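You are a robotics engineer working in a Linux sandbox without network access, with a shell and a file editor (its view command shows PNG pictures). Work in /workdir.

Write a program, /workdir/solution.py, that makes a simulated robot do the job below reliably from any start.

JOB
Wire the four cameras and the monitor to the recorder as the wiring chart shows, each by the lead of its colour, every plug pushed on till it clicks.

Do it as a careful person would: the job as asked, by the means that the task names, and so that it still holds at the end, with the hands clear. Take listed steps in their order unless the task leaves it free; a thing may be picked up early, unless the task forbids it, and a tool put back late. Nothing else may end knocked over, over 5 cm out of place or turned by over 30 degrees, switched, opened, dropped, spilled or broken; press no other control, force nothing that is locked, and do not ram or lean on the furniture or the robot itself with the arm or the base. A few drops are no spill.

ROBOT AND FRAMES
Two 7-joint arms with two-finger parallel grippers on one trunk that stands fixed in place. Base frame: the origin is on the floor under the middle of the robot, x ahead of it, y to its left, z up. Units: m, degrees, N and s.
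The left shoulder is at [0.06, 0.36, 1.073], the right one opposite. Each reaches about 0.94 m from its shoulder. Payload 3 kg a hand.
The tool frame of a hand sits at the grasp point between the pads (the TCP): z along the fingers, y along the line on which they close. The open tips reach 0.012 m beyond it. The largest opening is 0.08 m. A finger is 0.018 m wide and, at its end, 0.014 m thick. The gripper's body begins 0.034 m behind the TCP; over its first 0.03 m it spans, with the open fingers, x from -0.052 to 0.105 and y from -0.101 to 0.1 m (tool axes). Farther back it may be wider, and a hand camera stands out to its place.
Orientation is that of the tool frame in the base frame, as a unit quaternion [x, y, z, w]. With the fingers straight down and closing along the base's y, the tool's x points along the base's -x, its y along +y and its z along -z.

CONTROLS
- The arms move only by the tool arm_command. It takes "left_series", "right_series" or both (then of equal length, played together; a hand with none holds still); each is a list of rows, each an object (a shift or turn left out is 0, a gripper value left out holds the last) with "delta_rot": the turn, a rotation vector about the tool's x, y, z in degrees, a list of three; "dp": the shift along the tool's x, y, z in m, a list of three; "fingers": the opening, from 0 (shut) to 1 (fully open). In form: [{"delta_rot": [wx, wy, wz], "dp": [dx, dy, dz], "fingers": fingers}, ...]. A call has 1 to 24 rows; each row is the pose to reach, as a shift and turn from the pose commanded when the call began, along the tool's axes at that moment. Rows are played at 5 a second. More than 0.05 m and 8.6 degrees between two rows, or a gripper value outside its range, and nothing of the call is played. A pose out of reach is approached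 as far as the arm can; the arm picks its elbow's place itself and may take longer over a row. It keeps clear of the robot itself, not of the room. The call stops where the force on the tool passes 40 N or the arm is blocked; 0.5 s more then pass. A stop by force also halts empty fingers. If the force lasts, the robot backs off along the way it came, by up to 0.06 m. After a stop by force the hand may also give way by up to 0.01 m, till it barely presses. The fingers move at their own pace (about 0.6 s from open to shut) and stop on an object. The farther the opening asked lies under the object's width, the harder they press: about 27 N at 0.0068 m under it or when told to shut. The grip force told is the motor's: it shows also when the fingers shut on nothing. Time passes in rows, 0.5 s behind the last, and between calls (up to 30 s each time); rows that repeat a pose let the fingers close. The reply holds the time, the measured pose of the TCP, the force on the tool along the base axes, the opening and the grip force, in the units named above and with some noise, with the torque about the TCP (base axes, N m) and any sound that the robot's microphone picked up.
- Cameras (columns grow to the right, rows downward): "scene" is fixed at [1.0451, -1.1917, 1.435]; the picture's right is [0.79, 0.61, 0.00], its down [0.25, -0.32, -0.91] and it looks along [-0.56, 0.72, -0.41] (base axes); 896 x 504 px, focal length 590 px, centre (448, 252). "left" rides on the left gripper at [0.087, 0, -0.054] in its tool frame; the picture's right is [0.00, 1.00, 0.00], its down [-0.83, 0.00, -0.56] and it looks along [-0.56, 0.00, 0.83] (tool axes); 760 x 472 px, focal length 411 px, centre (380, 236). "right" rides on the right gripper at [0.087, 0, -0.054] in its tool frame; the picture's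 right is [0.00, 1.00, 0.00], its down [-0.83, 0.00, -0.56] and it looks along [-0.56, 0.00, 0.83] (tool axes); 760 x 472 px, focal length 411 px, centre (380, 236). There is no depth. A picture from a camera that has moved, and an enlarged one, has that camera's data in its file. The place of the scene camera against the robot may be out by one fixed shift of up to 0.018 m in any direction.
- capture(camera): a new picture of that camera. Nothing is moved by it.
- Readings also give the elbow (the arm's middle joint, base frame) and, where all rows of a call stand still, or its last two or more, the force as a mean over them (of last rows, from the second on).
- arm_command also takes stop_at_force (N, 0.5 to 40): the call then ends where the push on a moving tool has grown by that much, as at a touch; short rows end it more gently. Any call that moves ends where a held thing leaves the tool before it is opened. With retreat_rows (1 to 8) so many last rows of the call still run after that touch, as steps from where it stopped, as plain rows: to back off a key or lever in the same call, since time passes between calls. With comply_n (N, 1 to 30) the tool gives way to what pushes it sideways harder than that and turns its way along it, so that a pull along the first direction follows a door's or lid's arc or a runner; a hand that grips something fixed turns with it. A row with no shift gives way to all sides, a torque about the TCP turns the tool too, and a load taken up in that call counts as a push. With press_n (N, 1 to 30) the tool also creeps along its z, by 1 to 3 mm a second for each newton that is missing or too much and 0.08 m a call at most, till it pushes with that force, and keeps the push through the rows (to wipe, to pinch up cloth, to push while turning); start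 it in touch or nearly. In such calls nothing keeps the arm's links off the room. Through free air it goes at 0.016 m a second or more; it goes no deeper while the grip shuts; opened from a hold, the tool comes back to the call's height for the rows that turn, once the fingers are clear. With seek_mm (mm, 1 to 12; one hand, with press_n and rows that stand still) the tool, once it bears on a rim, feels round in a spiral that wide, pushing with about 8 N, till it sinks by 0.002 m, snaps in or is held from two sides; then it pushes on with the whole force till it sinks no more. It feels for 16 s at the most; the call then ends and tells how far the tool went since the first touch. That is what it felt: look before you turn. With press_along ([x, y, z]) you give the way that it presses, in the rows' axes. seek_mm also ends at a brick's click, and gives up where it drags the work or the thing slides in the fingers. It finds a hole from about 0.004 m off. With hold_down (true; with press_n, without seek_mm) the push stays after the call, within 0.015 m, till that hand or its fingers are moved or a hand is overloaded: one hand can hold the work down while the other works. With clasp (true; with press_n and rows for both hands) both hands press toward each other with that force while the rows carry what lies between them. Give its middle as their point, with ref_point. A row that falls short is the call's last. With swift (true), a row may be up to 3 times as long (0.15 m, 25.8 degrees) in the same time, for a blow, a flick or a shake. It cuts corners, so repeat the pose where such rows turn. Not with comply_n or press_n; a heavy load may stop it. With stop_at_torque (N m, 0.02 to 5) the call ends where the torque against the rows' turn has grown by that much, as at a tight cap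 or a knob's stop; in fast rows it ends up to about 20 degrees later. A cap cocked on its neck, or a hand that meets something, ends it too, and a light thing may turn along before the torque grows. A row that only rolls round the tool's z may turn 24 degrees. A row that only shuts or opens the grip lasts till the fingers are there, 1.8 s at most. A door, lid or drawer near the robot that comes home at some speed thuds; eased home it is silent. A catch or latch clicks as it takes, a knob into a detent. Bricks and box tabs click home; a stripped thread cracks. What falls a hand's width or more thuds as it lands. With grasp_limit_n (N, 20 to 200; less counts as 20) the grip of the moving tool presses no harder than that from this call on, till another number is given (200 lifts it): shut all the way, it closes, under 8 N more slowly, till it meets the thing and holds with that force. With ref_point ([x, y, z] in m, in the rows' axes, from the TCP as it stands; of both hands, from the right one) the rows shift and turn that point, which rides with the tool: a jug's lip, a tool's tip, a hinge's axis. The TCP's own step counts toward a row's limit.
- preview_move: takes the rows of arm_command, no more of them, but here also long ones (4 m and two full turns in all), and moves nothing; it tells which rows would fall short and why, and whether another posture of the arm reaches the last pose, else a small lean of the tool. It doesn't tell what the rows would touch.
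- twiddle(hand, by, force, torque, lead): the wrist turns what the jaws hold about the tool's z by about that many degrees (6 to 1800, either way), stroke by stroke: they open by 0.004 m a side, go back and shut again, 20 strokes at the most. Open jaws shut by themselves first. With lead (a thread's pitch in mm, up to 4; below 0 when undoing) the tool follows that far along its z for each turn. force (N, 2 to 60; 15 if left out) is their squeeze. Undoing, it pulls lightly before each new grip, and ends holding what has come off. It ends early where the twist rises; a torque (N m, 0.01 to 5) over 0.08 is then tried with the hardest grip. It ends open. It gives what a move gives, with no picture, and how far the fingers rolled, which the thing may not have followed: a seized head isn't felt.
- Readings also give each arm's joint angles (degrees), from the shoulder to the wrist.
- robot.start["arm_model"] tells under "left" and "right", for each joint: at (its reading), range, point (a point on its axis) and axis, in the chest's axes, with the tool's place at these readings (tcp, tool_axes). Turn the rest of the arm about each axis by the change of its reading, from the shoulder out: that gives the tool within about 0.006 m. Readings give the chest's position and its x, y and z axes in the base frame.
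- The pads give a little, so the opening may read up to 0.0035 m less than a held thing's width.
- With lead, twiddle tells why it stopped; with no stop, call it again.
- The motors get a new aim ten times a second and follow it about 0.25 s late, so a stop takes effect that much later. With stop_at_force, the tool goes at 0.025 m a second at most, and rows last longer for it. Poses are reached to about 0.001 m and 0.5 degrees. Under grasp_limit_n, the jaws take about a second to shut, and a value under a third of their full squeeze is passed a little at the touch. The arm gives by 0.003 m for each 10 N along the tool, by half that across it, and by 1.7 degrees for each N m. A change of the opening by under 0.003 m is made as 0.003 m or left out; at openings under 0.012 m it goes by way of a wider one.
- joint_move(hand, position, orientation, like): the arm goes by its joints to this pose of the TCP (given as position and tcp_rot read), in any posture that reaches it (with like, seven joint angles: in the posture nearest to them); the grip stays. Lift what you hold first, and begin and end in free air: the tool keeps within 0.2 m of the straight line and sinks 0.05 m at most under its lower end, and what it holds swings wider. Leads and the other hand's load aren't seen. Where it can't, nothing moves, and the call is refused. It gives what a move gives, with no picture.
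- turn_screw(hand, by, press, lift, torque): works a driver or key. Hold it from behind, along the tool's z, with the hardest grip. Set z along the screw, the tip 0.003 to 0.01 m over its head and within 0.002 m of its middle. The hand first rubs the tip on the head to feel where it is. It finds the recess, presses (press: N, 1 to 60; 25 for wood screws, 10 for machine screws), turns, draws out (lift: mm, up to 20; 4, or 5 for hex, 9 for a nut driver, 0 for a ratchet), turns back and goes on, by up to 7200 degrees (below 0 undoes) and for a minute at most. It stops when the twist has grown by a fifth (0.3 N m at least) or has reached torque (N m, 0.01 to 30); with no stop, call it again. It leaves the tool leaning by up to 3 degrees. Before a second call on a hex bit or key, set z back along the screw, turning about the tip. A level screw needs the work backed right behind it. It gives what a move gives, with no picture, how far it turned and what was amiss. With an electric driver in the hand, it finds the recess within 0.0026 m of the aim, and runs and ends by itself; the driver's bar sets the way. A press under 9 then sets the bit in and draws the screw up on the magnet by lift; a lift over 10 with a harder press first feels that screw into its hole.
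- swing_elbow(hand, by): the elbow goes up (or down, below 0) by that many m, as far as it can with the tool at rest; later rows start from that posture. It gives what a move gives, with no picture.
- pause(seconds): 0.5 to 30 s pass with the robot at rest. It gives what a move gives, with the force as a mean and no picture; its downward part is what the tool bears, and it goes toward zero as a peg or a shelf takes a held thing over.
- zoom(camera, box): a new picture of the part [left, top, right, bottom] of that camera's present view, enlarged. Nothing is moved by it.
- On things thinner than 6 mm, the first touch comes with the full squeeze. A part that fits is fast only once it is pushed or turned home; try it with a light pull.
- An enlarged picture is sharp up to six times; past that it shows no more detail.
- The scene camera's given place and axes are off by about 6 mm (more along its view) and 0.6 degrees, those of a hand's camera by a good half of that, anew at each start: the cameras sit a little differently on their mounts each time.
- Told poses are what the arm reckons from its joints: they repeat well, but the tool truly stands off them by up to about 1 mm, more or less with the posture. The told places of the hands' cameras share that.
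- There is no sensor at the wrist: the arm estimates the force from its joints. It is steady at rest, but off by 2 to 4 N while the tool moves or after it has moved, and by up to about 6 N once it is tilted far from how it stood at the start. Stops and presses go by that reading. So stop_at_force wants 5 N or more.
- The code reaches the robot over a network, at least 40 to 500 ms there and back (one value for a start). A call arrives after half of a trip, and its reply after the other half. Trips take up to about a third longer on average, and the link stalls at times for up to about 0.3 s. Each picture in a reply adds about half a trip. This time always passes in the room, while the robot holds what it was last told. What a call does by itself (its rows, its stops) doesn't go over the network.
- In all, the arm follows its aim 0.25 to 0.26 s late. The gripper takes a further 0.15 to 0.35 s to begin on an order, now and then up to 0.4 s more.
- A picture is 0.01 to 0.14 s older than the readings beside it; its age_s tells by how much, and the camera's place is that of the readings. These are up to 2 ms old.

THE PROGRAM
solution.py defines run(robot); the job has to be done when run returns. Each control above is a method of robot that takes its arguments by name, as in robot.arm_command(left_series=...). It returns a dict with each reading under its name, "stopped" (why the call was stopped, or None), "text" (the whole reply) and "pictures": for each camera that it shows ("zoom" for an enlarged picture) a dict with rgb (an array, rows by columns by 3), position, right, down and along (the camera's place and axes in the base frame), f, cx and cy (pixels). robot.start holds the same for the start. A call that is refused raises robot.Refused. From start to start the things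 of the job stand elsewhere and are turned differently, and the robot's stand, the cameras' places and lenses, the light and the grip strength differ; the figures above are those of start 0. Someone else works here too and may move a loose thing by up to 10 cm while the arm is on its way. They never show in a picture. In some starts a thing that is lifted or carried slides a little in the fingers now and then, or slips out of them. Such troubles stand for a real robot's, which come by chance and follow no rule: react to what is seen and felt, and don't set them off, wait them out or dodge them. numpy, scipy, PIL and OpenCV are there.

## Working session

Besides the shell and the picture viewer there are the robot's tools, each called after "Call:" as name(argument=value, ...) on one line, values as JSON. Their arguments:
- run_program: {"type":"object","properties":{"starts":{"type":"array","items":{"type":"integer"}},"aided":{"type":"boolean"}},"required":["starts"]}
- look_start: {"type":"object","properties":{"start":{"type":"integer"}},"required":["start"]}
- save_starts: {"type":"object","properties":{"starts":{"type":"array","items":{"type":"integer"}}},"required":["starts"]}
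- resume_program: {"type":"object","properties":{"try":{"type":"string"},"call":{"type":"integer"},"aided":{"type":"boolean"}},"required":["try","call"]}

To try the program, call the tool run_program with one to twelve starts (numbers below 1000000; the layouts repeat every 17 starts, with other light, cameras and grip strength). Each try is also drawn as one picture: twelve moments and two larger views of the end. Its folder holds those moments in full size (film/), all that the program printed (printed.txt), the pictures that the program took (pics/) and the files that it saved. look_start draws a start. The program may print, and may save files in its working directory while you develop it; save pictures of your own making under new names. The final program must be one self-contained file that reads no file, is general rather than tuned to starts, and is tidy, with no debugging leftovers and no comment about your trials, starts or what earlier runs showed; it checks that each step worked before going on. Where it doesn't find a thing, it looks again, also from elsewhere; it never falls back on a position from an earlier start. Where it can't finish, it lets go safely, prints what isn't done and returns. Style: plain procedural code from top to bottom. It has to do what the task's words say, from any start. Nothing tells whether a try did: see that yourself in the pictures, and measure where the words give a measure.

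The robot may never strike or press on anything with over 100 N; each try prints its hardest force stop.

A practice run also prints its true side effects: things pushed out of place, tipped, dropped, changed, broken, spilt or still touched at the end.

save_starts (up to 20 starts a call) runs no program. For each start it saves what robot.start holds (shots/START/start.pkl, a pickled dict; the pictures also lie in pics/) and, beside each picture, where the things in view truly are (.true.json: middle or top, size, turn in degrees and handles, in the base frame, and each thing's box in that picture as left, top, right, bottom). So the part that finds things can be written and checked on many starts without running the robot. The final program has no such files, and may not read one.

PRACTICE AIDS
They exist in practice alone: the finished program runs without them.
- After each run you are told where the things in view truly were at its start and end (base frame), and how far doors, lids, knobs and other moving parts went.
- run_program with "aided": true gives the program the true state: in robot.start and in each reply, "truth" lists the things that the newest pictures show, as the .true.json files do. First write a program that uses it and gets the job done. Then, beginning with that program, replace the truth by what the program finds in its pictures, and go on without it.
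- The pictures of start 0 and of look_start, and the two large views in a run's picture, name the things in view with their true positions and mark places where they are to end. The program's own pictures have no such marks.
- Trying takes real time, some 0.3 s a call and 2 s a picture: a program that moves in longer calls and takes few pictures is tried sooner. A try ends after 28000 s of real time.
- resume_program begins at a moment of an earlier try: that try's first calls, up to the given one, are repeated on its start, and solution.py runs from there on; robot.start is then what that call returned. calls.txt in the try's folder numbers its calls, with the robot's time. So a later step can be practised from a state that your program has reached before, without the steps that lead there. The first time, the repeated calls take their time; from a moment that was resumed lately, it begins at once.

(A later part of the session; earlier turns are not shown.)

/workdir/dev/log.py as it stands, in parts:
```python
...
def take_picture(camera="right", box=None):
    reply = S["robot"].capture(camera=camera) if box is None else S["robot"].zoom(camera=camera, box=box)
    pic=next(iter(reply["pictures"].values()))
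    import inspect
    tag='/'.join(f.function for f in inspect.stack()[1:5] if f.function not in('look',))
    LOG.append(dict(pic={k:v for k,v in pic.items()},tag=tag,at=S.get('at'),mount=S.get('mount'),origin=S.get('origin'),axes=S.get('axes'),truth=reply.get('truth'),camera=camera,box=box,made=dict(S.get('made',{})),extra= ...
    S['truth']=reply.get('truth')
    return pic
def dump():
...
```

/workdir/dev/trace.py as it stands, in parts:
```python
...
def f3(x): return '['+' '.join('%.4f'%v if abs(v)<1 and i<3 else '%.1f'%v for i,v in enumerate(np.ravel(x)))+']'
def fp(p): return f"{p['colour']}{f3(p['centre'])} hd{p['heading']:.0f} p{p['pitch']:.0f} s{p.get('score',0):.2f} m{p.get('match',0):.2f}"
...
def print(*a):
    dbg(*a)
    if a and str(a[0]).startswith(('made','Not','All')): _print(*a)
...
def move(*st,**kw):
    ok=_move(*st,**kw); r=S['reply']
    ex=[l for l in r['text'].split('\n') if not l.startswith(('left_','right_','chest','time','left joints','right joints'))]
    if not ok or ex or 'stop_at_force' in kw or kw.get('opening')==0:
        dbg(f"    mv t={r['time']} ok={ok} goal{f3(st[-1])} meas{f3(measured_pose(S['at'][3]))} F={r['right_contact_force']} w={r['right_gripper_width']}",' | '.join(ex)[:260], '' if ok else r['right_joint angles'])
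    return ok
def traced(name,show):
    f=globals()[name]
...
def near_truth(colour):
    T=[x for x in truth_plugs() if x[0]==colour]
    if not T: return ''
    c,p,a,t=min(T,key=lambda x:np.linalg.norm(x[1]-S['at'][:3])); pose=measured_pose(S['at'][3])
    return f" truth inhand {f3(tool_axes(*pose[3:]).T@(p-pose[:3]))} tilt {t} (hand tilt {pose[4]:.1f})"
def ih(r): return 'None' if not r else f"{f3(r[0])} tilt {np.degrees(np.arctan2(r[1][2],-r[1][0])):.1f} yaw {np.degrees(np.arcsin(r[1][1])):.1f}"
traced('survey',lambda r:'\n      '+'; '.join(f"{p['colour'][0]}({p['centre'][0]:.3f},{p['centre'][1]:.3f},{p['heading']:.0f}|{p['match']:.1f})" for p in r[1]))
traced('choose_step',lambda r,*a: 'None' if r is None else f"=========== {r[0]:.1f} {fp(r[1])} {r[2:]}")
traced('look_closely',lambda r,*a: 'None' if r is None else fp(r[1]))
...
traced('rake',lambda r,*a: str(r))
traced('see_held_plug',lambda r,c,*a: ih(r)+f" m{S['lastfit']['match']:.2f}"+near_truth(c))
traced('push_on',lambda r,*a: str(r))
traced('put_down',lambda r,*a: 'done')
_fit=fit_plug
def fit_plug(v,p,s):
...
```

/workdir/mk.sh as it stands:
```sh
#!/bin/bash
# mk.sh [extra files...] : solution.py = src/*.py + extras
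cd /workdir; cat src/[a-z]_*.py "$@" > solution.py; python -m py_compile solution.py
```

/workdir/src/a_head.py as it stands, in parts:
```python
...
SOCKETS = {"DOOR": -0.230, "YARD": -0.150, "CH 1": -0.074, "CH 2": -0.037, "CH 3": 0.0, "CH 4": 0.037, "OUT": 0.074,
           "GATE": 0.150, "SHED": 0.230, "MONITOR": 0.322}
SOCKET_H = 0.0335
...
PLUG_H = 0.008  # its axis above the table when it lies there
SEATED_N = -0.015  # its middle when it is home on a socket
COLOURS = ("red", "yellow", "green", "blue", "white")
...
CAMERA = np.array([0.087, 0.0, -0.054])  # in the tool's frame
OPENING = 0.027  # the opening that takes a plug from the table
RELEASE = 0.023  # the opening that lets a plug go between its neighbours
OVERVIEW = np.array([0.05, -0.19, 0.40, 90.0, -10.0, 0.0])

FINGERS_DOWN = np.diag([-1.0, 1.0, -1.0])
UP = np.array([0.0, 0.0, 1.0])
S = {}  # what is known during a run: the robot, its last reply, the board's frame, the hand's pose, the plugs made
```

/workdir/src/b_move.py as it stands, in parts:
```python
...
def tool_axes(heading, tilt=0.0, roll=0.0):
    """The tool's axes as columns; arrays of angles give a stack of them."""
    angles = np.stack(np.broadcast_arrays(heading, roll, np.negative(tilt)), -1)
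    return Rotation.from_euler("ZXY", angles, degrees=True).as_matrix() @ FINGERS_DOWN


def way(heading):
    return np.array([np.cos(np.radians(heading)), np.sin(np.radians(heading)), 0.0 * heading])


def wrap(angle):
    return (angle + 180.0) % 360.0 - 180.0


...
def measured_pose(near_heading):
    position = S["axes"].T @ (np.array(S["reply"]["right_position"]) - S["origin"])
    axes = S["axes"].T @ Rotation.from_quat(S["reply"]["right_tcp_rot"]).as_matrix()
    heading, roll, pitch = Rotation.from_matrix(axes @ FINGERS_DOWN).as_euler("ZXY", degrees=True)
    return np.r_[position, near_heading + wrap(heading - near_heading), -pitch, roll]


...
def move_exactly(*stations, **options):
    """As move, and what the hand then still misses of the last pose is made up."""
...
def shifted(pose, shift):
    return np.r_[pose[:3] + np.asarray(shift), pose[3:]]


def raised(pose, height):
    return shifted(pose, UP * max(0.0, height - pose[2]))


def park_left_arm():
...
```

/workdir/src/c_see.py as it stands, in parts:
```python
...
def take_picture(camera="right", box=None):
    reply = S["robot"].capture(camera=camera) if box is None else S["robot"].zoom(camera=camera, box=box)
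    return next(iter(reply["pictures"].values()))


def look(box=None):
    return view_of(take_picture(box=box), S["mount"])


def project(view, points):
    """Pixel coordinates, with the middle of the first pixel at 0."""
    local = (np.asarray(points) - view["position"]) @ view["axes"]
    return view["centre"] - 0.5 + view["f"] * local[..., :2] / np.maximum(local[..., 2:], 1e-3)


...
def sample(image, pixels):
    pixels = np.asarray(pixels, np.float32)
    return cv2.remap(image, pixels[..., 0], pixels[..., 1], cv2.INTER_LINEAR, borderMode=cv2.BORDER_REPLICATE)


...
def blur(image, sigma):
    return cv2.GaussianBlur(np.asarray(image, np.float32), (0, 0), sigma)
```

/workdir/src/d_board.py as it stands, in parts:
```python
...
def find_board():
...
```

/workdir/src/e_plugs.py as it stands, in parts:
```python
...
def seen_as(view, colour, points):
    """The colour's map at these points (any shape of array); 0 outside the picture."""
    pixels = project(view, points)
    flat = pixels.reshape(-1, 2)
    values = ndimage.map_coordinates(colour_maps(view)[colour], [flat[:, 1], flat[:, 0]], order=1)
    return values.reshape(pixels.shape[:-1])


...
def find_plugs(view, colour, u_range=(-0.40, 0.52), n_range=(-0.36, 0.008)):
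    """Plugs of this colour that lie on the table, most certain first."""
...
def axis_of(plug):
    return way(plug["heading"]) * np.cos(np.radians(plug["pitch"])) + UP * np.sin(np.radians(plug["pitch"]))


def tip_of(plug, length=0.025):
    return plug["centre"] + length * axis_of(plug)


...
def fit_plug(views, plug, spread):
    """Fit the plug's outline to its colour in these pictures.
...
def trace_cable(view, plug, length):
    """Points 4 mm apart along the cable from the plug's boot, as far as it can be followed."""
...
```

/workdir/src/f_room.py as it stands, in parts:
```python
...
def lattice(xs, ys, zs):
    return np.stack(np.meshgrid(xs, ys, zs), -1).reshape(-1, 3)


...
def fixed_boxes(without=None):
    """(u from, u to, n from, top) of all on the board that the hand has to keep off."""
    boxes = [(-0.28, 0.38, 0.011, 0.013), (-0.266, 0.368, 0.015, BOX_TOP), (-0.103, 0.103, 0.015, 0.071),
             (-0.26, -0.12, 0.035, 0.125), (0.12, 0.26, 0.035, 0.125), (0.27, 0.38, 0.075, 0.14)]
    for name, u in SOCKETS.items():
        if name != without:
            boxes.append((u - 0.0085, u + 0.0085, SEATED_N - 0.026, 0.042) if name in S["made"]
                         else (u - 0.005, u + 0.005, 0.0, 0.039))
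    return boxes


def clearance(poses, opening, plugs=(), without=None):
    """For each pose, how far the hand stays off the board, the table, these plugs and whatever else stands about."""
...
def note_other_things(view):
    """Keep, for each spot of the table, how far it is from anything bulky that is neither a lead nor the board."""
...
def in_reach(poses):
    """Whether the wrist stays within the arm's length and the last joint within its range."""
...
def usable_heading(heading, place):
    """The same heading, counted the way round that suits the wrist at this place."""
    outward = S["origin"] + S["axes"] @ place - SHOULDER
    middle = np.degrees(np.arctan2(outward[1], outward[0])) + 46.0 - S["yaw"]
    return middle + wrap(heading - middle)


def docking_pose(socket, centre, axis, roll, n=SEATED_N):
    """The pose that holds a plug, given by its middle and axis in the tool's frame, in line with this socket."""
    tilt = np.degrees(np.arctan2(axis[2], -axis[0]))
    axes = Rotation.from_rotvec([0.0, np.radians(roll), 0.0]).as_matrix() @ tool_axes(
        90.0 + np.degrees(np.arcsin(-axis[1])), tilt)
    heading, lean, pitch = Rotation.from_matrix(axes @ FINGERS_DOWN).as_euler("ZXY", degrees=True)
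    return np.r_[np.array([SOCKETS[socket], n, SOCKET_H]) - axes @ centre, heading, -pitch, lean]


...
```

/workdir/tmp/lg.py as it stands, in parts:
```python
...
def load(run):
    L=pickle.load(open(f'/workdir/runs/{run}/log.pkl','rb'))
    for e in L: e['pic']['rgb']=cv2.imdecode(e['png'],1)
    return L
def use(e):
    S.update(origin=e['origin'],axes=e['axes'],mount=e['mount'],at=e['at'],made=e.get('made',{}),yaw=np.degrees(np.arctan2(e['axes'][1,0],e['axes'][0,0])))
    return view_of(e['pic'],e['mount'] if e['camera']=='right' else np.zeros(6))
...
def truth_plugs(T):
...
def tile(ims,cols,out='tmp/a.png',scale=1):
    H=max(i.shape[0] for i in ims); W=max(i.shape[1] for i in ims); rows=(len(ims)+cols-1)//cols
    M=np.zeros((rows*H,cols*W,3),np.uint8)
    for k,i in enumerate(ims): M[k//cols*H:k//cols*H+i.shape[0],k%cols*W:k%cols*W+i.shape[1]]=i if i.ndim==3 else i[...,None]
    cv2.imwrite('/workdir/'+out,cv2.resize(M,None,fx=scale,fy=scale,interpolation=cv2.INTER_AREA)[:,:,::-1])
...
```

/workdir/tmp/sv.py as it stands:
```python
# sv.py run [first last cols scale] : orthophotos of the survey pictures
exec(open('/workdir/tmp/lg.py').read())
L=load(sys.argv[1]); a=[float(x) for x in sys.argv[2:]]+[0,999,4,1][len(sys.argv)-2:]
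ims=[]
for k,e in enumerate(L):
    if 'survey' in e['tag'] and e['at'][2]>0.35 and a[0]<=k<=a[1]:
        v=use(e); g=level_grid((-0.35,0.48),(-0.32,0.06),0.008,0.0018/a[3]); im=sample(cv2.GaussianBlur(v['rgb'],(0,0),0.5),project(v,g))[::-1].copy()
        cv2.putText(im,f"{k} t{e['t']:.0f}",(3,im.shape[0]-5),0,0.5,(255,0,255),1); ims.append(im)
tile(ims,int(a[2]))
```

```bash
cd /workdir && cp -r src tmp/src_007 && python - <<'E'
import re
p='src/e_plugs.py'; s=open(p).read()
s=s.rstrip('\n')+'''


def plug_edges(turn):
    """The edges that a plug shows from behind, as the two ends of short pieces: (along, aside, up) from its middle."""
    def ring(along, radius, angles):
        return np.c_[0 * angles + along, radius * np.sin(np.radians(angles)), radius * np.cos(np.radians(angles))]

    def hexagon(along, angles):
        return ring(along, 0.0075 / np.cos(np.radians((angles - turn) % 60 - 30)), angles)

    lines = [hexagon(-0.0101, np.arange(-150.0, 151.0, 7.5)), hexagon(0.0053, np.arange(-60.0, 61.0, 7.5)),
             ring(-0.0255, 0.0029, np.arange(-90.0, 91.0, 22.5)), ring(0.026, 0.0072, np.arange(-60.0, 61.0, 10.0))]
    lines += [np.linspace([-0.0255, side * 0.0029, 0.0], [-0.018, side * 0.0038, 0.0], 5) for side in (1, -1)]
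    return np.vstack([line[:-1] for line in lines]), np.vstack([line[1:] for line in lines])


def edge_field(view):
    """How surely an edge runs through each pixel, as a vector at twice the angle of its normal."""
    log = np.log(blur(view["rgb"], 0.9) + 12.0)
    x, y = cv2.Sobel(log, cv2.CV_32F, 1, 0) / 8, cv2.Sobel(log, cv2.CV_32F, 0, 1) / 8
    xx, xy, yy = (x * x).mean(2), (x * y).mean(2), (y * y).mean(2)
    strength = np.sqrt(xx + yy) + 1e-5
    field = blur(np.dstack([xx - yy, 2 * xy]) / (strength * (strength + 0.015))[..., None], 0.7)
    field[-2:] = 0.0
    return field


def fit_held_plug(view, pose, held):
    """Fit the plug's edges to a picture of it between the fingers. Gives the hold and how well it matches."""
    field, axes, fits = edge_field(view), tool_axes(*pose[3:]), []
    for turn in (0.0, 15.0, 30.0, 45.0):
        best = held
        for spans, steps in (((9, 0.7, 8, 24), (3, 0.7, 0.5, 4)), ((2, 0.6, 1, 4), (0.5, 0.3, 0.25, 1))):
            ranges = [np.arange(-span, span + 1e-6, step) for span, step in zip(spans, steps)]
            holds = best + np.stack(np.meshgrid(*ranges), -1).reshape(-1, 4) * [0.001, 0.001, 0.001, 1.0]
            plug_axes = Rotation.from_euler("y", holds[:, 3:], degrees=True).as_matrix() @ FINGERS_DOWN
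            starts, ends = [project(view, pose[:3] + (holds[:, None, :3] + points @ plug_axes.transpose(0, 2, 1)) @ axes.T)
                            for points in plug_edges(turn)]
            angle = 2 * np.arctan2((ends - starts)[..., 1], (ends - starts)[..., 0])
            found = sample(field, (starts + ends) / 2)
            match = -(found[..., 0] * np.cos(angle) + found[..., 1] * np.sin(angle)).mean(1)
            score = match - 0.01 * np.minimum(((holds - held) / [0.003, 0.001, 0.005, 8.0]) ** 2, 4.0).sum(1)
            best = holds[score.argmax()]
        fits.append((score.max(), best, match[score.argmax()]))
    return max(fits, key=lambda fit: fit[0])[1:]


'''
open(p,'w').write(s)

p='src/f_room.py'; s=open(p).read()
s=s.replace('''        if name != without:
            boxes.append((u - 0.0085, u + 0.0085, SEATED_N - 0.026, 0.042) if name in S["made"]
                         else (u - 0.005, u + 0.005, 0.0, 0.039))
''','''        if name != without and name in S["made"]:
            boxes += [(u - 0.0085, u + 0.0085, SEATED_N - 0.026, 0.042), (u - 0.005, u + 0.005, -0.08, 0.035)]
        elif name != without:
            boxes.append((u - 0.005, u + 0.005, 0.0, 0.039))
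''')
i=s.index('def docking_pose')
s=s[:i]+'''def docking_pose(socket, held, roll, n=SEATED_N):
    """The pose that has the held plug in line with this socket, with its middle at n."""
    axes = Rotation.from_euler("y", roll, degrees=True).as_matrix() @ tool_axes(90.0, held[3])
    heading, lean, pitch = Rotation.from_matrix(axes @ FINGERS_DOWN).as_euler("ZXY", degrees=True)
    return np.r_[np.array([SOCKETS[socket], n, SOCKET_H]) - axes @ held[:3], heading, -pitch, lean]


def docking_roll(socket, held):
    """The least roll about the plug with which the hand can push it home, or None."""
    rolls = np.arange(0.0, -28.0, -3.0)
    poses = np.array([docking_pose(socket, held, roll, SEATED_N + 0.002) for roll in rolls])
    good = in_reach(poses) & (clearance(poses, RELEASE - 0.002, without=socket) > 0.0015)
    return rolls[good.argmax()] if good.any() else None


'''
open(p,'w').write(s)
E
cat > src/g_work.py <<'E'
# ---------------------------------------------------------------------------------------------------------- taking a plug

def tip_drop(tilt, roll, opening):
    """How far the lowest corner of the fingers lies under the grasp point."""
    tilt, roll = np.radians(tilt), np.radians(roll)
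    return ((0.012 * np.cos(tilt) + 0.009 * np.abs(np.sin(tilt))) * np.cos(roll)
            + (opening / 2 + 0.0145) * np.abs(np.sin(roll)))


def cable_share(view, points, colours=COLOURS):
    """The part of these spots (last axis but one) that shows one of these colours."""
    return np.maximum.reduce([seen_as(view, colour, points) for colour in colours]).mean(-1)


def all_but(colour):
    return [other for other in COLOURS if other != colour]


def crowding(view, places, colour, plugs):
    """How bad each place would be for a plug of this colour, by the other leads near it."""
    window = lattice(np.arange(-0.036, 0.037, 0.003), np.arange(-0.03, 0.031, 0.002), [0.003])
    cost = 12.0 * cable_share(view, places[:, None] * [1, 1, 0] + window, all_but(colour))
    for plug in plugs:
        if plug["colour"] != colour:
            cost += 6.0 * np.maximum(1.0 - np.linalg.norm((places - plug["centre"])[:, :2] / [0.08, 0.055], axis=1), 0.0)
    return cost


def lies_under_cable(view, plug):
    """Whether another lead crosses over this plug, or over its cable just behind it."""
    body = np.array([tip_of(plug, along) for along in np.arange(-0.026, 0.005, 0.001)])
    sleeve = np.array([tip_of(plug, along) for along in np.arange(0.005, 0.025, 0.001)])
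    line = np.vstack([body, trace_cable(view, plug, 0.028)])
    return (len(line) * cable_share(view, line, all_but(plug["colour"])) > 1.5 or
            len(sleeve) * cable_share(view, sleeve, set(all_but(plug["colour"])) - {"white", "yellow"}) > 1.5)


def hold_of(plug, pose):
    """How a hand in this pose holds the plug: its middle in the tool's frame and the tilt that makes it level."""
    centre = tool_axes(*pose[3:]).T @ (plug["centre"] - pose[:3])
    return np.array([centre[0], 0.0, centre[2], pose[4] - plug["pitch"]])


def plan_grasp(view, plug, socket, others):
    """The best way to take this plug so that it can go on this socket: (cost, pose), or None."""
    tilts = {}
    for tilt in (6.0, 10.0, 14.0, 18.0, 21.0):
        centre = tool_axes(90.0, tilt).T @ [0.0, 0.004, -0.008]
        rolls = [docking_roll(socket, np.r_[centre, tilt + slip]) for slip in (0.0, -3.0)]
        if rolls[0] is not None:
            tilts[tilt + plug["pitch"]] = 0.03 * abs(tilt - 9.0) + 0.02 * abs(rolls[0]) + (rolls[1] is None)
    if not tilts:
        return None
    shift, turn, tilt, roll = [x.ravel() for x in np.meshgrid([-0.002, -0.006, 0.002], [0.0, -9.0, 9.0, -18.0, 18.0],
                                                              list(tilts), [0.0, -7.0, 7.0])]
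    heading = usable_heading(plug["heading"] + turn, plug["centre"])
    middle = plug["centre"] + shift[:, None] * axis_of(plug)

    def beside(near, far, colours):
        band = lattice(np.arange(-0.011, 0.012, 0.002), np.r_[near:far:0.002, -near:-far:-0.002], [0.0])[:, :2]
        spots = middle[:, None] + np.einsum("pj,jik->kpi", band, np.array([way(heading), way(heading + 90.0)]))
        return cable_share(view, spots * [1, 1, 0] + 0.003 * UP, colours)

    close, far = beside(0.009, 0.016, all_but(plug["colour"])), beside(0.017, 0.03, COLOURS)
    over_cables = np.maximum(close, far) > 0.015
    tips = np.maximum(plug["centre"][2] - 0.0065, np.where(over_cables, 0.0042, 0.0))
    height = tips + tip_drop(tilt, roll, OPENING)
    poses = np.c_[middle[:, :2], height, heading, tilt, roll]
    finger_axis = tool_axes(heading, tilt, roll)[:, :, 2]
    poses[:, :2] -= finger_axis[:, :2] * ((middle[:, 2] - height) / finger_axis[:, 2])[:, None]
    room = clearance(poses, OPENING, others)
    cost = (np.array([tilts[t] for t in tilt]) + 80.0 * np.abs(shift + 0.002) + 0.06 * np.abs(turn) + 0.08 * np.abs(roll)
            + over_cables * (1.0 + 0.05 * tilt + 3.0 * (roll != 0)) + 8.0 * close + 3.0 * far
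            + 200.0 * np.maximum(0.007 - room, 0.0) + 9.0 * lies_under_cable(view, plug))
    cost[(room < 0.003) | ~in_reach(poses) | ~in_reach(poses + [0, 0, 0.06, 0, 0, 0])] = np.inf
    return (cost.min(), poses[cost.argmin()]) if np.isfinite(cost.min()) else None


def travel(goal, **options):
    """Go to this pose by way of a height that clears the leads and the board."""
    return move(raised(S["at"], 0.12), raised(goal, 0.12), goal, **options)


def look_down_on(place, heading):
    """A close picture of this place from nearly straight above, or None."""
    for tilt, slant in ((-10.0, 12.0), (0.0, 18.0), (10.0, 27.0), (20.0, 36.0)):
        camera = place + 0.2 * (UP - np.tan(np.radians(slant)) * way(heading))
        pose = np.r_[camera - tool_axes(heading, tilt) @ CAMERA, heading, tilt, 0.0]
        pose = raised(pose, 0.125)
        if in_reach(pose[None])[0]:
            return look() if travel(pose, opening=OPENING, wait=1) else None
    return None


def plugs_around(view, place, reach=0.13):
    ranges = (place[0] - reach, place[0] + reach), (min(place[1], 0.0) - reach, min(place[1] + reach, 0.008))
    return [plug for colour in COLOURS for plug in find_plugs(view, colour, *ranges)[:free_ends(colour)]]


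def free_ends(colour):
    return 2 - list(S["made"].values()).count(colour)


def look_closely(plug, heading):
    """Go over the plug and find it afresh. Gives the picture, the plug and the plugs around it, or None."""
    view = look_down_on(plug["centre"], usable_heading(heading, plug["centre"]))
    if view is None:
        return None
    around = [fit_plug([view], other, (0.003, 0.003, 1e-6, 8.0, 1e-3)) for other in plugs_around(view, plug["centre"])]
    around = [other for other in around if other["match"] > 0.3]
    same = [other for other in around if other["colour"] == plug["colour"]
            and np.linalg.norm(other["centre"] - plug["centre"]) < 0.04]
    if not same:
        return None
    plug = max(same, key=lambda other: other["score"])
    return view, plug, [other for other in around if other is not plug]


def lower_onto(pose):
    """Bring the fingers down to this pose, gently at the end. True if they got there or nearly."""
    if not move_exactly(shifted(pose, 0.016 * UP), step=0.02):
        return False
    move(pose, step=0.004, stop_at_force=7.0)
    return S["at"][2] - pose[2] < 0.004


def holds_plug():
    return 0.0125 < S["reply"]["right_gripper_width"] < 0.0175


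def grasp(plug, socket, heading):
    """Take the plug by its body and lift it. Gives the hold, or None."""
    seen = look_closely(plug, heading)
    plan = seen and plan_grasp(seen[0], seen[1], socket, seen[2])
    if not plan:
        return None
    view, plug, others = seen
    hover = shifted(plan[1], 0.05 * UP)
    if not move(raised(hover, S["at"][2] - 0.03), hover, wait=1):
        return None
    found = fit_plug([view, look()], plug, (0.003, 0.003, 0.003, 5.0, 4.0))
    if found["match"] < plug["match"] - 0.25:
        return None
    found["centre"][2] = max(PLUG_H, found["centre"][2] + 0.001)
    plug = dict(found, pitch=0.0 if abs(found["pitch"]) < 5.0 else found["pitch"])
    plan = plan_grasp(view, plug, socket, others)
    if not plan or not lower_onto(plan[1]):
        return None
    move(S["at"], opening=0.0)
    held = hold_of(plug, S["at"])
    if holds_plug():
        move(shifted(S["at"], 0.05 * UP), step=0.02)
    if not holds_plug():
        move(S["at"], opening=OPENING)
        return None
    return held


def plan_rake(view, plug, others):
    """Where to set the shut fingers behind the plug's cable, and where to draw them: (cost, first pose, last pose)."""
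    cable = trace_cable(view, plug, 0.11)
    near_board = plug["centre"][1] > -0.11
    tilt = np.array([12.0, 18.0, 24.0])
    plugged = {colour for colour in S["made"].values() if colour != plug["colour"]}
    best = None
    for heading in np.arange(60.0, 121.0, 15.0) if near_board else np.arange(0.0, 360.0, 20.0):
        ahead, left = way(heading), way(heading + 90.0)
        lengths = np.arange(0.04, 0.15, 0.01)
        places = plug["centre"] - (lengths[:, None] - 0.013) * ahead
        worth = (crowding(view, places, plug["colour"], others) + 10.0 * lengths
                 + 200.0 * np.maximum(places[:, 1] + 0.105, 0.0) + 100.0 * np.maximum(-0.23 - places[:, 1], 0.0))
        length = lengths[worth.argmin()]
        for index in range(4, len(cable) - 3, 2):
            run = cable[index + 3] - cable[index - 3]
            skew = abs(run @ ahead) / np.linalg.norm(run)
            if skew > 0.75:
                continue
            under = cable[np.abs((cable - cable[index]) @ left) < 0.016]
            under = under[np.linalg.norm(under - cable[index], axis=1) < 0.03]
            heel = cable[index] + ahead * (((under - cable[index]) @ ahead).max() + 0.0055)
            first = np.c_[np.tile(heel[:2], (3, 1)), 0.001 + tip_drop(tilt, 0.0, 0.0),
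                          np.full(3, usable_heading(heading, heel)), tilt, np.zeros(3)]
            first[:, :3] += (0.009 * np.cos(np.radians(tilt)) - 0.012 * np.sin(np.radians(tilt)))[:, None] * ahead
            last = first - np.r_[length * ahead, 0, 0, 0]
            above = first - np.c_[0.03 * tool_axes(*first[:, 3:].T)[:, :, 2], np.zeros((3, 3))]
            room = np.minimum.reduce([clearance(first, 0.0, others + [plug]), clearance(above, 0.0),
                                      clearance((first + last) / 2, 0.0), clearance(last, 0.0)])
            swept = lattice(np.arange(-length, 0.018, 0.003), np.arange(-0.015, 0.016, 0.003), [0.0])
            spots = heel + swept[:, :1] * ahead + swept[:, 1:2] * left
            cost = (worth.min() + 25.0 * abs(0.004 * index - 0.028) + 1.5 * skew + 0.02 * tilt
                    + 8.0 * cable_share(view, spots, all_but(plug["colour"]))
                    + 6.0 * cable_share(view, spots[swept[:, 0] > 0.0]) + 200.0 * np.maximum(0.005 - room, 0.0)
                    + (60.0 * cable_share(view, spots, plugged) if plugged else 0.0)
                    + 0.02 * abs(wrap(heading - 90.0)) * near_board)
            cost[(room < 0.001) | ~in_reach(first) | ~in_reach(last)] = np.inf
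            if np.isfinite(cost.min()) and (best is None or cost.min() < best[0]):
                best = cost.min(), first[cost.argmin()], last[cost.argmin()]
    return best


def rake(plug, heading):
    """Hook the cable behind the plug with the fingertips and draw it out to where there is room."""
    seen = look_closely(plug, heading)
    plan = seen and plan_rake(*seen)
    if not plan:
        return False
    _, first, last = plan
    finger_axis = tool_axes(*first[3:])[:, 2]
    above = shifted(first, -0.07 * finger_axis)
    if not (move(raised(above, 0.12), above, opening=0.0)
            and move_exactly(shifted(first, -0.016 * finger_axis), step=0.02)):
        return False
    move(first, step=0.004, stop_at_force=7.0)
    if S["reply"]["stopped"]:
        move(shifted(S["at"], 0.0005 * UP))
    move(np.r_[last[:2], S["at"][2:]], step=0.012)
    off = shifted(S["at"], 0.012 * way(first[3]))
    move(shifted(off, 0.006 * UP), shifted(off, 0.06 * UP), step=0.02)
    return True


# ---------------------------------------------------------------------------------------------------------- carrying

def plan_laying(view, colour, socket, twin_socket, plugs):
    """Where to lay the lead's other plug on the way to this socket: (cost, the hand's poses)."""
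    u, side = SOCKETS[socket], np.sign(SOCKETS[twin_socket] - SOCKETS[socket])
    places = lattice(u + side * np.arange(0.20, 0.31, 0.02), np.arange(-0.24, -0.115, 0.015), [0.0])
    poses = np.c_[places[:, 0] - side * 0.07, places[:, 1], np.tile([HANGING_H, 90.0 + 80.0 * side, 10.0, 0.0], (len(places), 1))]
    cost = (crowding(view, places, colour, plugs) + 20.0 * ~in_reach(poses) + 60.0 * np.maximum(-0.22 - places[:, 0], 0.0)
            + 60.0 * np.maximum(places[:, 0] - 0.34, 0.0) + 4.0 * np.abs(places[:, 1] + 0.18))
    first = poses[cost.argmin()]
    S["extra"] = places[cost.argmin()]
    return cost.min(), [first, np.array([u + side * 0.03, 0.8 * first[1] - 0.02, 0.24, 90.0 + 50.0 * side, 10.0, 0.0])]


def lift_out_and_lay(poses):
    """Lift the whole lead out from among the others and lay it back on top of them. True if it is still held."""
    outward = S["at"][:3] + 0.08 * way(S["at"][3])
    places = lattice(np.arange(-0.24, 0.37, 0.02), np.arange(-0.21, -0.12, 0.02), [HANGING_H])
    tops = np.c_[places, np.tile([S["at"][3], 10.0, 0.0], (len(places), 1))]
    top = tops[(np.linalg.norm(places[:, :2] - outward[:2], axis=1) + ~in_reach(tops)).argmin()]
    return (move(np.r_[top[:2], 0.16, top[3:]], top, step=0.025) and holds_plug()
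            and move(poses[0], step=0.02, turn=6.0, wait=3) and holds_plug()
            and move(*poses[1:], step=0.02) and holds_plug())


def see_held_plug(held):
    """Look how the plug sits between the fingers now."""
    found, match = fit_held_plug(look(), measured_pose(S["at"][3]), held)
    S["lastmatch"] = match
    return found if match > 0.33 else held


def push_on(colour, socket, held):
    """Carry the held plug to the socket and push it on. True once it has clicked home."""
    roll = docking_roll(socket, held)
    if roll is None:
        return False
    before = docking_pose(socket, held, roll, -0.065)
    out = np.r_[S["at"][0], min(S["at"][1], -0.07), max(S["at"][2], 0.075), S["at"][3:]]
    if not move(out, shifted(before, [0.0, -0.02, 0.075 - before[2]]), before, step=0.025, wait=1):
        return False
    for rise in (0.0, 0.0025, -0.0025):
        if not holds_plug():
            return False
        held[:] = see_held_plug(held)
        roll = docking_roll(socket, held)
        if roll is None or not move_exactly(shifted(docking_pose(socket, held, roll, -0.032), rise * UP), step=0.012):
            return False
        inward = tool_axes(*S["at"][3:]).T @ way(90.0)
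        move(S["at"], wait=2, press_n=22.0, seek_mm=4.0, press_along=inward.tolist())
        if "snap" in S["reply"]["text"]:
            S["made"][socket] = colour
            move(S["at"], opening=RELEASE)
            move(shifted(S["at"], -0.045 * tool_axes(*S["at"][3:])[:, 2]), step=0.02)
            return True
        move(shifted(S["at"], -0.02 * way(90.0)), step=0.005)
        move(docking_pose(socket, held, roll, -0.065), step=0.015, wait=1)
    return False


def put_down(view, colour, held, plugs):
    """Lay the held plug on a clear spot nearby and let go."""
    if holds_plug():
        places = lattice(S["at"][0] + np.arange(-0.08, 0.09, 0.02), np.arange(-0.18, -0.09, 0.02), [0.0])
        tilt = np.clip(held[3], 0.0, 21.0)
        height = max(PLUG_H + 0.001 - (tool_axes(90.0, tilt) @ held[:3])[2], 0.002 + tip_drop(tilt, 0.0, OPENING))
        poses = np.c_[places[:, :2], np.tile([height, 90.0, tilt, 0.0], (len(places), 1))]
        cost = (crowding(view, places, colour, plugs) + 3.0 * np.linalg.norm(places[:, :2] - S["at"][:2], axis=1)
                + 10.0 * (clearance(poses, OPENING) < 0.004) + 10.0 * ~in_reach(poses))
        pose = poses[cost.argmin()]
        move(raised(S["at"], 0.07), raised(pose, 0.07), shifted(pose, 0.015 * UP), step=0.025)
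        move(pose, step=0.004, stop_at_force=7.0)
    move(S["at"], opening=OPENING)
    move(shifted(S["at"], 0.04 * UP), step=0.02)


E
cat > src/z_run.py <<'E'
# ---------------------------------------------------------------------------------------------------------- the job

def drop_missing_plugs(view):
    """Forget the plugs that are no longer on their sockets."""
    body = lattice(np.arange(-0.012, 0.013, 0.002), np.arange(-0.014, 0.007, 0.002), [0.0])
    for name, colour in list(S["made"].items()):
        if cable_share(view, body + [SOCKETS[name], SEATED_N, SOCKET_H], [colour]) < 0.25:
            del S["made"][name]


def survey():
    """Look over the table. Gives the picture and the loose plugs, each with the picture that shows it."""
    plugs = []
    for shift in ([0, 0, 0, 0, 0, 0], [0.2, -0.04, -0.14, 0, 5, 0], [-0.18, -0.04, -0.14, 0, 5, 0]):
        if not any(shift):
            move(raised(S["at"], 0.12))
        move(OVERVIEW + shift, opening=0.08, wait=1)
        view = look()
        if not any(shift):
            whole = view
            note_other_things(view)
            drop_missing_plugs(view)
        for colour in COLOURS:
            for plug in find_plugs(view, colour)[:free_ends(colour)]:
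                plug = dict(fit_plug([view], plug, (0.003, 0.003, 1e-6, 8.0, 1e-3)), view=view)
                if plug["match"] > 0.45 and all(np.linalg.norm(plug["centre"] - other["centre"]) > 0.012 for other in plugs):
                    plugs.append(plug)
        if all(sum(plug["colour"] == colour for plug in plugs) >= free_ends(colour) for colour in COLOURS):
            break
    return whole, plugs


def choose_step(chart, view, plugs):
    """What to do next: a plug, the hand's heading and its socket, or no socket where it has to be raked out first."""
    steps = []
    for plug in plugs:
        colour = plug["colour"]
        sockets = [name for name in chart[colour] if name not in S["made"]]
        others = [other for other in plugs if other is not plug]
        nearest = max(other["centre"][1] for other in plugs if other["colour"] == colour)
        rank = -15.0 if len(sockets) == 1 else -100.0 * nearest
        failures = sum(np.linalg.norm(place - plug["centre"]) < 0.03 for place in S["failed"])
        for socket in sockets:
            plan = plan_grasp(plug["view"], plug, socket, others)
            if plan:
                step = {"plug": plug, "socket": socket, "heading": plan[1][3], "cost": rank + plan[0] + 4.0 * failures}
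                if len(sockets) == 2:
                    cost, step["laying"] = plan_laying(view, colour, socket, sockets[sockets[0] == socket], others)
                    step["cost"] += 0.5 * cost + 0.005 * abs(step["laying"][0][3] - step["heading"])
                steps.append(step)
        if not any(step["plug"] is plug and step["cost"] < rank + 5.0 for step in steps):
            plan = plan_rake(plug["view"], plug, others)
            if plan:
                steps.append({"plug": plug, "socket": None, "heading": plan[1][3],
                              "cost": rank + 3.0 + 0.5 * plan[0] + 2.0 * failures})
    return min(steps, key=lambda step: step["cost"], default=None)


def run(robot):
    S.update(robot=robot, reply=robot.start, made={}, failed=[])
    park_left_arm()
    if not find_board():
        print("Not done: the recorder and its sockets were not found; nothing is wired.")
        return
    chart = {"yellow": ("DOOR", "CH 2"), "blue": ("YARD", "CH 4"), "red": ("GATE", "CH 1"), "green": ("SHED", "CH 3"),
             "white": ("MONITOR", "OUT")}
    for _ in range(18):
        view, plugs = survey()
        step = choose_step(chart, view, plugs)
        if len(S["made"]) == len(SOCKETS) or step is None:
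            break
        plug, socket = step["plug"], step["socket"]
        if socket is None:
            rake(plug, step["heading"])
        else:
            held = grasp(plug, socket, step["heading"])
            if held is not None and not (("laying" not in step or lift_out_and_lay(step["laying"]))
                                         and push_on(plug["colour"], socket, held)):
                put_down(view, plug["colour"], held, plugs)
        if socket not in S["made"]:
            S["failed"].append(plug["centre"])
    print("made", S["made"])
E
python - <<'E'
p='/workdir/src/a_head.py'; s=open(p).read()
s=s.replace('OVERVIEW =','HANGING_H = 0.45  # with the hand this high a lead hangs free\nOVERVIEW =')
open(p,'w').write(s)
p='/workdir/dev/trace.py'; s=open(p).read()
s=s.replace('''def ih(r): return 'None' if not r else f"{f3(r[0])} tilt {np.degrees(np.arctan2(r[1][2],-r[1][0])):.1f} yaw {np.degrees(np.arcsin(r[1][1])):.1f}"''','''def ih(r): return 'None' if r is None else f3(r)''')
s=s.replace('''f"=========== {r[0]:.1f} {fp(r[1])} {r[2:]}")''','''f"=========== {r['cost']:.1f} {fp(r['plug'])} {r['socket']} {r['heading']:.0f} {f3(r['laying'][0]) if 'laying' in r else ''}")''')
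s=s.replace('''traced('see_held_plug',lambda r,c,*a: ih(r)+f" m{S['lastfit']['match']:.2f}"+near_truth(c))''','''traced('see_held_plug',lambda r,*a: ih(r)+f" m{S['lastmatch']:.2f}"+near_truth(None))
traced('lift_out_and_lay',lambda r,*a: str(r))''')
s=s.replace("T=[x for x in truth_plugs() if x[0]==colour]","T=truth_plugs()")
s=s.replace('''    return ok
def traced''','''    import inspect
    if SCENE and inspect.stack()[1].function=='lift_out_and_lay': take_picture('scene')
    return ok
SCENE=True
def traced''')
s=s.replace('''_fit=fit_plug''','''_grasp=grasp
def grasp(*a):
    r=_grasp(*a)
    if r is not None: take_picture()
    return r
_fit=fit_plug''')
open(p,'w').write(s)
E
cat > tmp/t20.py <<'E'
exec(open('/workdir/tmp/lg.py').read())
import time
chart = {"yellow": ("DOOR", "CH 2"), "blue": ("YARD", "CH 4"), "red": ("GATE", "CH 1"), "green": ("SHED", "CH 3"),"white": ("MONITOR", "OUT")}
for run in sys.argv[1:]:
    L=load(run); n=0
    for k,e in enumerate(L):
        if 'see_held' in e['tag'] and n<2:
            v=use(e); pr=e['fits'][-1][0]; t=time.time(); h=hold_of(pr,e['at']); print(h,fit_held_plug(v,e['at'],h),time.time()-t); n+=1
        if 'survey' in e['tag'] and e['at'][2]>0.35 and k<35:
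            v=use(e); S['failed']=[]; note_other_things(v); m=dict(S['made']); drop_missing_plugs(v)
            plugs=[dict(r,view=v) for _,r,_ in e['fits'] if r['match']>0.45]
            t=time.time(); r=choose_step(chart,v,plugs)
            print(k,m==S['made'],[p['colour'] for p in plugs if lies_under_cable(v,p)],round(r['cost'],1),r['plug']['colour'],r['plug']['centre'].round(3),r['socket'],round(r['heading']),r['laying'][0].round(2) if 'laying' in r else '',round(time.time()-t,1))
E
python tmp/t20.py 007_start23 007_start24
```

```text
13 True [] 9.2 blue [ 0.176 -0.05   0.008] None 105  2.7
15 True [] 8.7 blue [-0.241 -0.125  0.008] None 100  3.8
[-1.03914606e-03  0.00000000e+00  1.01791146e-02  9.86056552e+00] (array([-2.53914606e-03,  3.00000000e-04,  1.19291146e-02,  9.86056552e+00]), np.float64(0.6886244443799924)) 1.3839850425720215
19 True [] -11.0 green [-0.114 -0.141  0.008] None 260  3.6
21 True [] -14.6 green [-0.106 -0.109  0.008] CH 3 196  2.1
[-1.63213968e-03  0.00000000e+00  7.13712867e-03  9.86056552e+00] (array([-3.13213968e-03, -4.00000000e-04,  9.13712867e-03,  9.86056552e+00]), np.float64(0.5744287555313697)) 1.4509732723236084
25 True [] 5.7 blue [-0.148 -0.015  0.008] None 75  2.2
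30 True [] -12.9 blue [-0.177 -0.013  0.008] YARD 99  1.5
34 True [] 16.4 yellow [-0.118 -0.17   0.008] DOOR 168 [-6.0e-02 -1.8e-01  4.5e-01  1.7e+02  1.0e+01  0.0e+00] 1.3
9 True [] 6.5 blue [ 0.226 -0.04   0.008] None 90  2.8
[-2.35132411e-03  0.00000000e+00  1.04258750e-02  9.85788090e+00] (array([-2.35132411e-03,  3.00000000e-04,  1.51758750e-02,  1.08578809e+01]), np.float64(0.6354493588073377)) 1.0591697692871094
13 True ['blue'] -15.0 green [-0.114 -0.106  0.008] CH 3 163  2.5
[-2.88700247e-03  0.00000000e+00  7.46426600e-03  9.66457344e+00] (array([-2.38700247e-03,  3.00000000e-04,  7.96426600e-03,  9.66457344e+00]), np.float64(0.6678079951713816)) 1.1350839138031006
17 True ['blue'] 5.5 blue [ 0.227 -0.04   0.008] None 90  2.3
19 True [] 4.1 blue [-0.192 -0.129  0.008] YARD 180 [ 4.0e-02 -1.2e-01  4.5e-01  1.7e+02  1.0e+01  0.0e+00] 2.5
23 True [] -10.8 blue [ 0.187 -0.044  0.008] None 90  1.7
25 True [] 16.6 yellow [ 0.354 -0.164  0.008] CH 2 0 [-0.17 -0.22  0.45 10.   10.    0.  ] 1.4
30 True [] 17.1 yellow [ 0.354 -0.164  0.008] CH 2 0 [-0.17 -0.22  0.45 10.   10.    0.  ] 1.4
34 True [] 10.0 white [ 0.336 -0.091  0.008] MONITOR 75 [ 0.17 -0.18  0.45 10.   10.    0.  ] 1.2
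```

```bash
cd /workdir && ./mk.sh dev/log.py dev/trace.py
```

```text
(no output)
```

Call:
run_program(starts=[23,24], aided=true)

```text
start 23: the program ran to its end; ended at 551 s after 280 calls; force stops 0; side effects: none; picture: runs/008_start23/film.png
truly, at the start (base frame, m): yellow patch lead middle [0.589, 0.002, 0.743]; yellow patch plug middle [0.441, 0.151, 0.748], turned 31.0 degrees; yellow patch plug middle [0.738, -0.146, 0.748], turned 32.0 degrees; blue patch lead middle [0.585, 0.159, 0.743]; blue patch plug middle [0.432, 0.304, 0.748], turned 32.0 degrees; blue patch plug middle [0.737, 0.015, 0.748], turned 33.0 degrees; red patch lead middle [0.599, -0.096, 0.743]; red patch plug middle [0.456, 0.057, 0.748], turned 31.0 degrees; red patch plug middle [0.742, -0.249, 0.748], turned 11.0 degrees; green patch lead middle [0.509, 0.109, 0.743]; green patch plug middle [0.363, 0.26, 0.748], turned 37.0 degrees; green patch plug middle [0.656, -0.041, 0.748], turned 37.0 degrees; white patch lead middle [0.509, -0.004, 0.744]; white patch plug middle [0.346, 0.128, 0.748], turned 29.0 degrees; white patch plug middle [0.676, -0.131, 0.748], turned 23.0 degrees; red cap middle [0.847, -0.291, 0.747], turned 135.0 degrees
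truly, at the end (base frame, m): yellow patch lead middle [0.473, 0.184, 0.756]; yellow patch plug middle [0.475, 0.327, 0.775], turned 159.0 degrees; yellow patch plug middle [0.612, 0.19, 0.774], turned 153.0 degrees; blue patch lead middle [0.517, 0.013, 0.732]; blue patch plug middle [0.434, -0.054, 0.605], turned 58.0 degrees; blue patch plug middle [0.664, 0.138, 0.773], turned -50.0 degrees; red patch lead middle [0.593, 0.069, 0.759]; red patch plug middle [0.586, 0.216, 0.774], turned -116.0 degrees; red patch plug middle [0.744, 0.058, 0.774], turned -45.0 degrees; green patch lead middle [0.649, 0.015, 0.755]; green patch plug middle [0.638, 0.164, 0.774], turned 143.0 degrees; green patch plug middle [0.801, 0.002, 0.774], turned 136.0 degrees; white patch lead middle [0.759, -0.027, 0.749]; white patch plug middle [0.69, 0.112, 0.774], turned -145.0 degrees; white patch plug middle [0.947, -0.084, 0.748], turned -88.0 degrees
made {'CH 2': 'yellow', 'DOOR': 'yellow', 'OUT': 'white', 'CH 4': 'blue', 'CH 3': 'green', 'SHED': 'green', 'CH 1': 'red', 'GATE': 'red'}

start 24: the program ran to its end; ended at 663 s after 305 calls; force stops 0; side effects: none; picture: runs/008_start24/film.png
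truly, at the start (base frame, m): yellow patch lead middle [0.672, -0.148, 0.743]; yellow patch plug middle [0.525, 0.002, 0.748], turned 31.0 degrees; yellow patch plug middle [0.818, -0.299, 0.748], turned 32.0 degrees; blue patch lead middle [0.676, 0.037, 0.743]; blue patch plug middle [0.537, 0.194, 0.748], turned 27.0 degrees; blue patch plug middle [0.815, -0.121, 0.748], turned 28.0 degrees; red patch lead middle [0.604, -0.17, 0.743]; red patch plug middle [0.457, -0.02, 0.748], turned 34.0 degrees; red patch plug middle [0.751, -0.32, 0.748], turned 35.0 degrees; green patch lead middle [0.611, -0.021, 0.743]; green patch plug middle [0.482, 0.144, 0.748], turned 30.0 degrees; green patch plug middle [0.74, -0.187, 0.748], turned 30.0 degrees; white patch lead middle [0.558, -0.068, 0.743]; white patch plug middle [0.698, -0.225, 0.748], turned 33.0 degrees
truly, at the end (base frame, m): yellow patch lead middle [0.509, 0.077, 0.758]; yellow patch plug middle [0.511, 0.22, 0.775], turned -45.0 degrees; yellow patch plug middle [0.646, 0.085, 0.773], turned -128.0 degrees; blue patch lead middle [0.599, -0.044, 0.743]; blue patch plug middle [0.453, 0.102, 0.748], turned 28.0 degrees; blue patch plug middle [0.754, -0.172, 0.748], turned 45.0 degrees; red patch lead middle [0.639, -0.042, 0.756]; red patch plug middle [0.621, 0.11, 0.774], turned -47.0 degrees; red patch plug middle [0.78, -0.048, 0.774], turned -97.0 degrees; green patch lead middle [0.621, -0.08, 0.743]; green patch plug middle [0.479, 0.07, 0.748], turned 103.0 degrees; green patch plug middle [0.781, -0.207, 0.748], turned 97.0 degrees; white patch lead middle [0.598, -0.072, 0.743]; white patch plug middle [0.439, 0.05, 0.748], turned 82.0 degrees; white patch plug middle [0.745, -0.218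, 0.748], turned 96.0 degrees; wiring chart middle [0.948, 0.153, 0.873], turned -44.0 degrees
made {'CH 2': 'yellow', 'DOOR': 'yellow', 'GATE': 'red', 'CH 1': 'red'}
```

```bash
cd /workdir; python tmp/sv.py 008_start23 0 999 4 1 && grep -v '^adjust\|^guess\|fit2\|look_closely\|ok=True\|^survey\|^      [rygbw](' runs/008_start23/dbg.txt | cut -c1-200 | sed 's/the right tool went since the first touch//' | head -90
```

```text
choose_step t=52 cpu=2.6 pic13: =========== 9.2 blue[0.1760 -0.0500 0.0080] hd3 p0 s1.00 m0.79 None 105 
rake t=69 cpu=0.7 pic14: True
choose_step t=73 cpu=3.6 pic15: =========== 10.4 blue[-0.2404 -0.0607 0.0080] hd177 p0 s0.99 m0.79 None 90 
rake t=92 cpu=0.6 pic16: True
choose_step t=96 cpu=4.5 pic17: =========== 15.6 blue[-0.2425 -0.1210 0.0080] hd181 p-0 s0.99 m0.79 None 100 
rake t=117 cpu=1.2 pic18: True
choose_step t=121 cpu=3.7 pic19: =========== 16.5 blue[0.1745 -0.1176 0.0080] hd-4 p0 s1.00 m0.81 None 80 
rake t=141 cpu=1.2 pic20: True
choose_step t=144 cpu=4.8 pic21: =========== 17.4 yellow[0.2814 -0.1677 0.0080] hd22 p0 s1.00 m0.92 CH 2 22 [-0.1670 -0.1500 0.4500 10.0 10.0 0.0]
grasp t=165 cpu=1.1 pic23: [-0.0020 0.0000 0.0073 10.0]
lift_out_and_lay t=179 cpu=0.1 pic27: True
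see_held_plug t=182 cpu=1.1 pic28: [-0.0035 0.0000 0.0093 10.0] m0.65 truth inhand [-0.0017 0.0001 0.0081] tilt 90 (hand tilt 9.9)
    mv t=192.1 ok=False goal[-0.0370 -0.0370 0.0421 90.0 10.0 0.0] meas[-0.0372 -0.0184 0.0417 90.1 8.1 -0.2] F=[-2.4, -0.9, 1.2] w=0.016 : [0.0049, 0.0048, 0.
push_on t=195 cpu=1.1 pic28: True
choose_step t=198 cpu=4.2 pic29: =========== -14.9 yellow[-0.2344 -0.1661 0.0080] hd149 p0 s1.00 m0.95 DOOR 149 
grasp t=218 cpu=1.1 pic31: [-0.0020 0.0000 0.0073 10.0]
see_held_plug t=221 cpu=1.3 pic33: [-0.0025 0.0000 0.0093 12.0] m0.61 truth inhand [-0.0012 0.0005 0.0082] tilt 88 (hand tilt 10.1)
    mv t=231.5 ok=False goal[-0.2300 -0.0364 0.0421 90.0 12.0 0.0] meas[-0.2303 -0.0187 0.0424 89.8 10.2 -0.2] F=[-0.5, -0.4, -0.4] w=0.016 : [0.0047, 0.0052, 
push_on t=234 cpu=1.4 pic33: True
choose_step t=238 cpu=4.4 pic34: =========== 20.0 white[-0.1825 -0.2459 0.0080] hd182 p0 s1.00 m0.72 OUT 182 [0.2040 -0.1800 0.4500 170.0 10.0 0.0]
grasp t=258 cpu=1.5 pic36: [-0.0020 0.0000 0.0073 10.0]
lift_out_and_lay t=272 cpu=0.1 pic40: True
see_held_plug t=275 cpu=1.3 pic41: [0.0000 0.0003 0.0088 10.0] m0.47 truth inhand [0.0004 0.0006 0.0089] tilt 90 (hand tilt 10.0)
    mv t=288.6 ok=False goal[0.0743 -0.0335 0.0422 90.0 10.0 0.0] meas[0.0743 -0.0160 0.0428 90.3 7.7 1.5] F=[-1.4, -2.4, -0.6] w=0.0158 : [0.0051, 0.0049, 0.0
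push_on t=291 cpu=1.4 pic41: True
choose_step t=295 cpu=1.4 pic42: =========== 19.0 blue[0.1709 -0.1789 0.0080] hd-1 p0 s0.99 m0.82 CH 4 8 [-0.0930 -0.2400 0.4500 10.0 10.0 0.0]
grasp t=312 cpu=0.8 pic44: [0.0020 0.0000 0.0066 10.0]
lift_out_and_lay t=324 cpu=0.1 pic48: True
see_held_plug t=328 cpu=1.1 pic49: [0.0010 0.0000 0.0074 9.0] m0.57 truth inhand [0.0017 -0.0000 0.0065] tilt 91 (hand tilt 9.8)
    mv t=344.3 ok=False goal[0.0370 -0.0322 0.0410 90.0 9.0 -0.0] meas[0.0374 -0.0135 0.0389 91.2 7.1 -0.0] F=[-0.3, -0.5, 0.2] w=0.0145 : [0.0058, 0.005, -0.0
push_on t=347 cpu=1.2 pic49: True
choose_step t=356 cpu=1.1 pic51: =========== 20.4 green[-0.2719 -0.2360 0.0080] hd199 p0 s0.99 m0.72 CH 3 199 [0.1500 -0.1800 0.4500 170.0 10.0 0.0]
grasp t=373 cpu=1.1 pic53: [-0.0020 0.0000 0.0073 10.0]
lift_out_and_lay t=386 cpu=0.1 pic57: True
see_held_plug t=389 cpu=1.1 pic58: [-0.0020 0.0003 0.0093 10.0] m0.54 truth inhand [-0.0012 0.0001 0.0086] tilt 91 (hand tilt 10.0)
    mv t=411.7 ok=False goal[0.0003 -0.0356 0.0424 90.0 10.0 0.0] meas[-0.0004 -0.0177 0.0436 89.7 7.9 -0.8] F=[-2.9, -0.6, -0.5] w=0.0156 : [0.0049, 0.0057, 0
push_on t=414 cpu=1.2 pic58: True
choose_step t=422 cpu=0.8 pic60: =========== -15.0 green[0.1773 -0.1852 0.0080] hd52 p0 s1.00 m0.71 SHED 52 
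grasp t=437 cpu=0.9 pic62: [-0.0020 0.0000 0.0073 10.0]
see_held_plug t=440 cpu=1.2 pic64: [-0.0015 0.0000 0.0061 5.0] m0.54 truth inhand [-0.0011 0.0003 0.0058] tilt 96 (hand tilt 10.1)
    mv t=449.2 ok=False goal[0.2282 -0.0340 0.0391 90.0 5.0 -18.0] meas[0.2286 -0.0166 0.0388 90.0 4.2 -17.8] F=[-2.2, -1.2, 0.0] w=0.0158 : [0.0049, 0.0049, 0
push_on t=452 cpu=1.3 pic64: True
choose_step t=456 cpu=0.6 pic65: =========== 22.1 red[-0.0672 -0.2205 0.0080] hd175 p0 s1.00 m0.82 CH 1 175 [0.1360 -0.1800 0.4500 170.0 10.0 0.0]
grasp t=471 cpu=0.9 pic67: [-0.0020 0.0000 0.0073 10.0]
lift_out_and_lay t=483 cpu=0.1 pic71: True
see_held_plug t=486 cpu=1.2 pic72: [-0.0015 0.0003 0.0083 9.0] m0.62 truth inhand [0.0002 0.0006 0.0081] tilt 91 (hand tilt 9.9)
    mv t=496.8 ok=False goal[-0.0737 -0.0348 0.0415 90.0 9.0 -0.0] meas[-0.0739 -0.0169 0.0418 90.1 7.0 -0.1] F=[-2.2, -1.9, 0.3] w=0.016 : [0.0048, 0.005, 0.0
push_on t=499 cpu=1.3 pic72: True
choose_step t=503 cpu=0.3 pic73: =========== -15.0 red[0.2276 -0.1940 0.0080] hd15 p0 s1.00 m0.76 GATE 15 
grasp t=518 cpu=1.1 pic75: [-0.0020 0.0000 0.0073 10.0]
see_held_plug t=522 cpu=1.3 pic77: [-0.0020 0.0000 0.0086 11.0] m0.67 truth inhand [-0.0012 0.0009 0.0079] tilt 90 (hand tilt 9.9)
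    mv t=530.1 ok=False goal[0.1500 -0.0356 0.0416 90.0 11.0 0.0] meas[0.1502 -0.0174 0.0418 90.2 9.4 0.6] F=[-1.0, -1.7, 0.1] w=0.016 : [0.005, 0.0051, 0.0005
push_on t=532 cpu=1.3 pic77: True
choose_step t=541 cpu=0.5 pic79: =========== -7.0 white[0.0567 0.0053 0.0080] hd93 p-0 s0.60 m0.74 None 105 
rake t=547 cpu=0.3 pic80: False
choose_step t=551 cpu=0.2 pic81: None
made {'CH 2': 'yellow', 'DOOR': 'yellow', 'OUT': 'white', 'CH 4': 'blue', 'CH 3': 'green', 'SHED': 'green', 'CH 1': 'red', 'GATE': 'red'}
```

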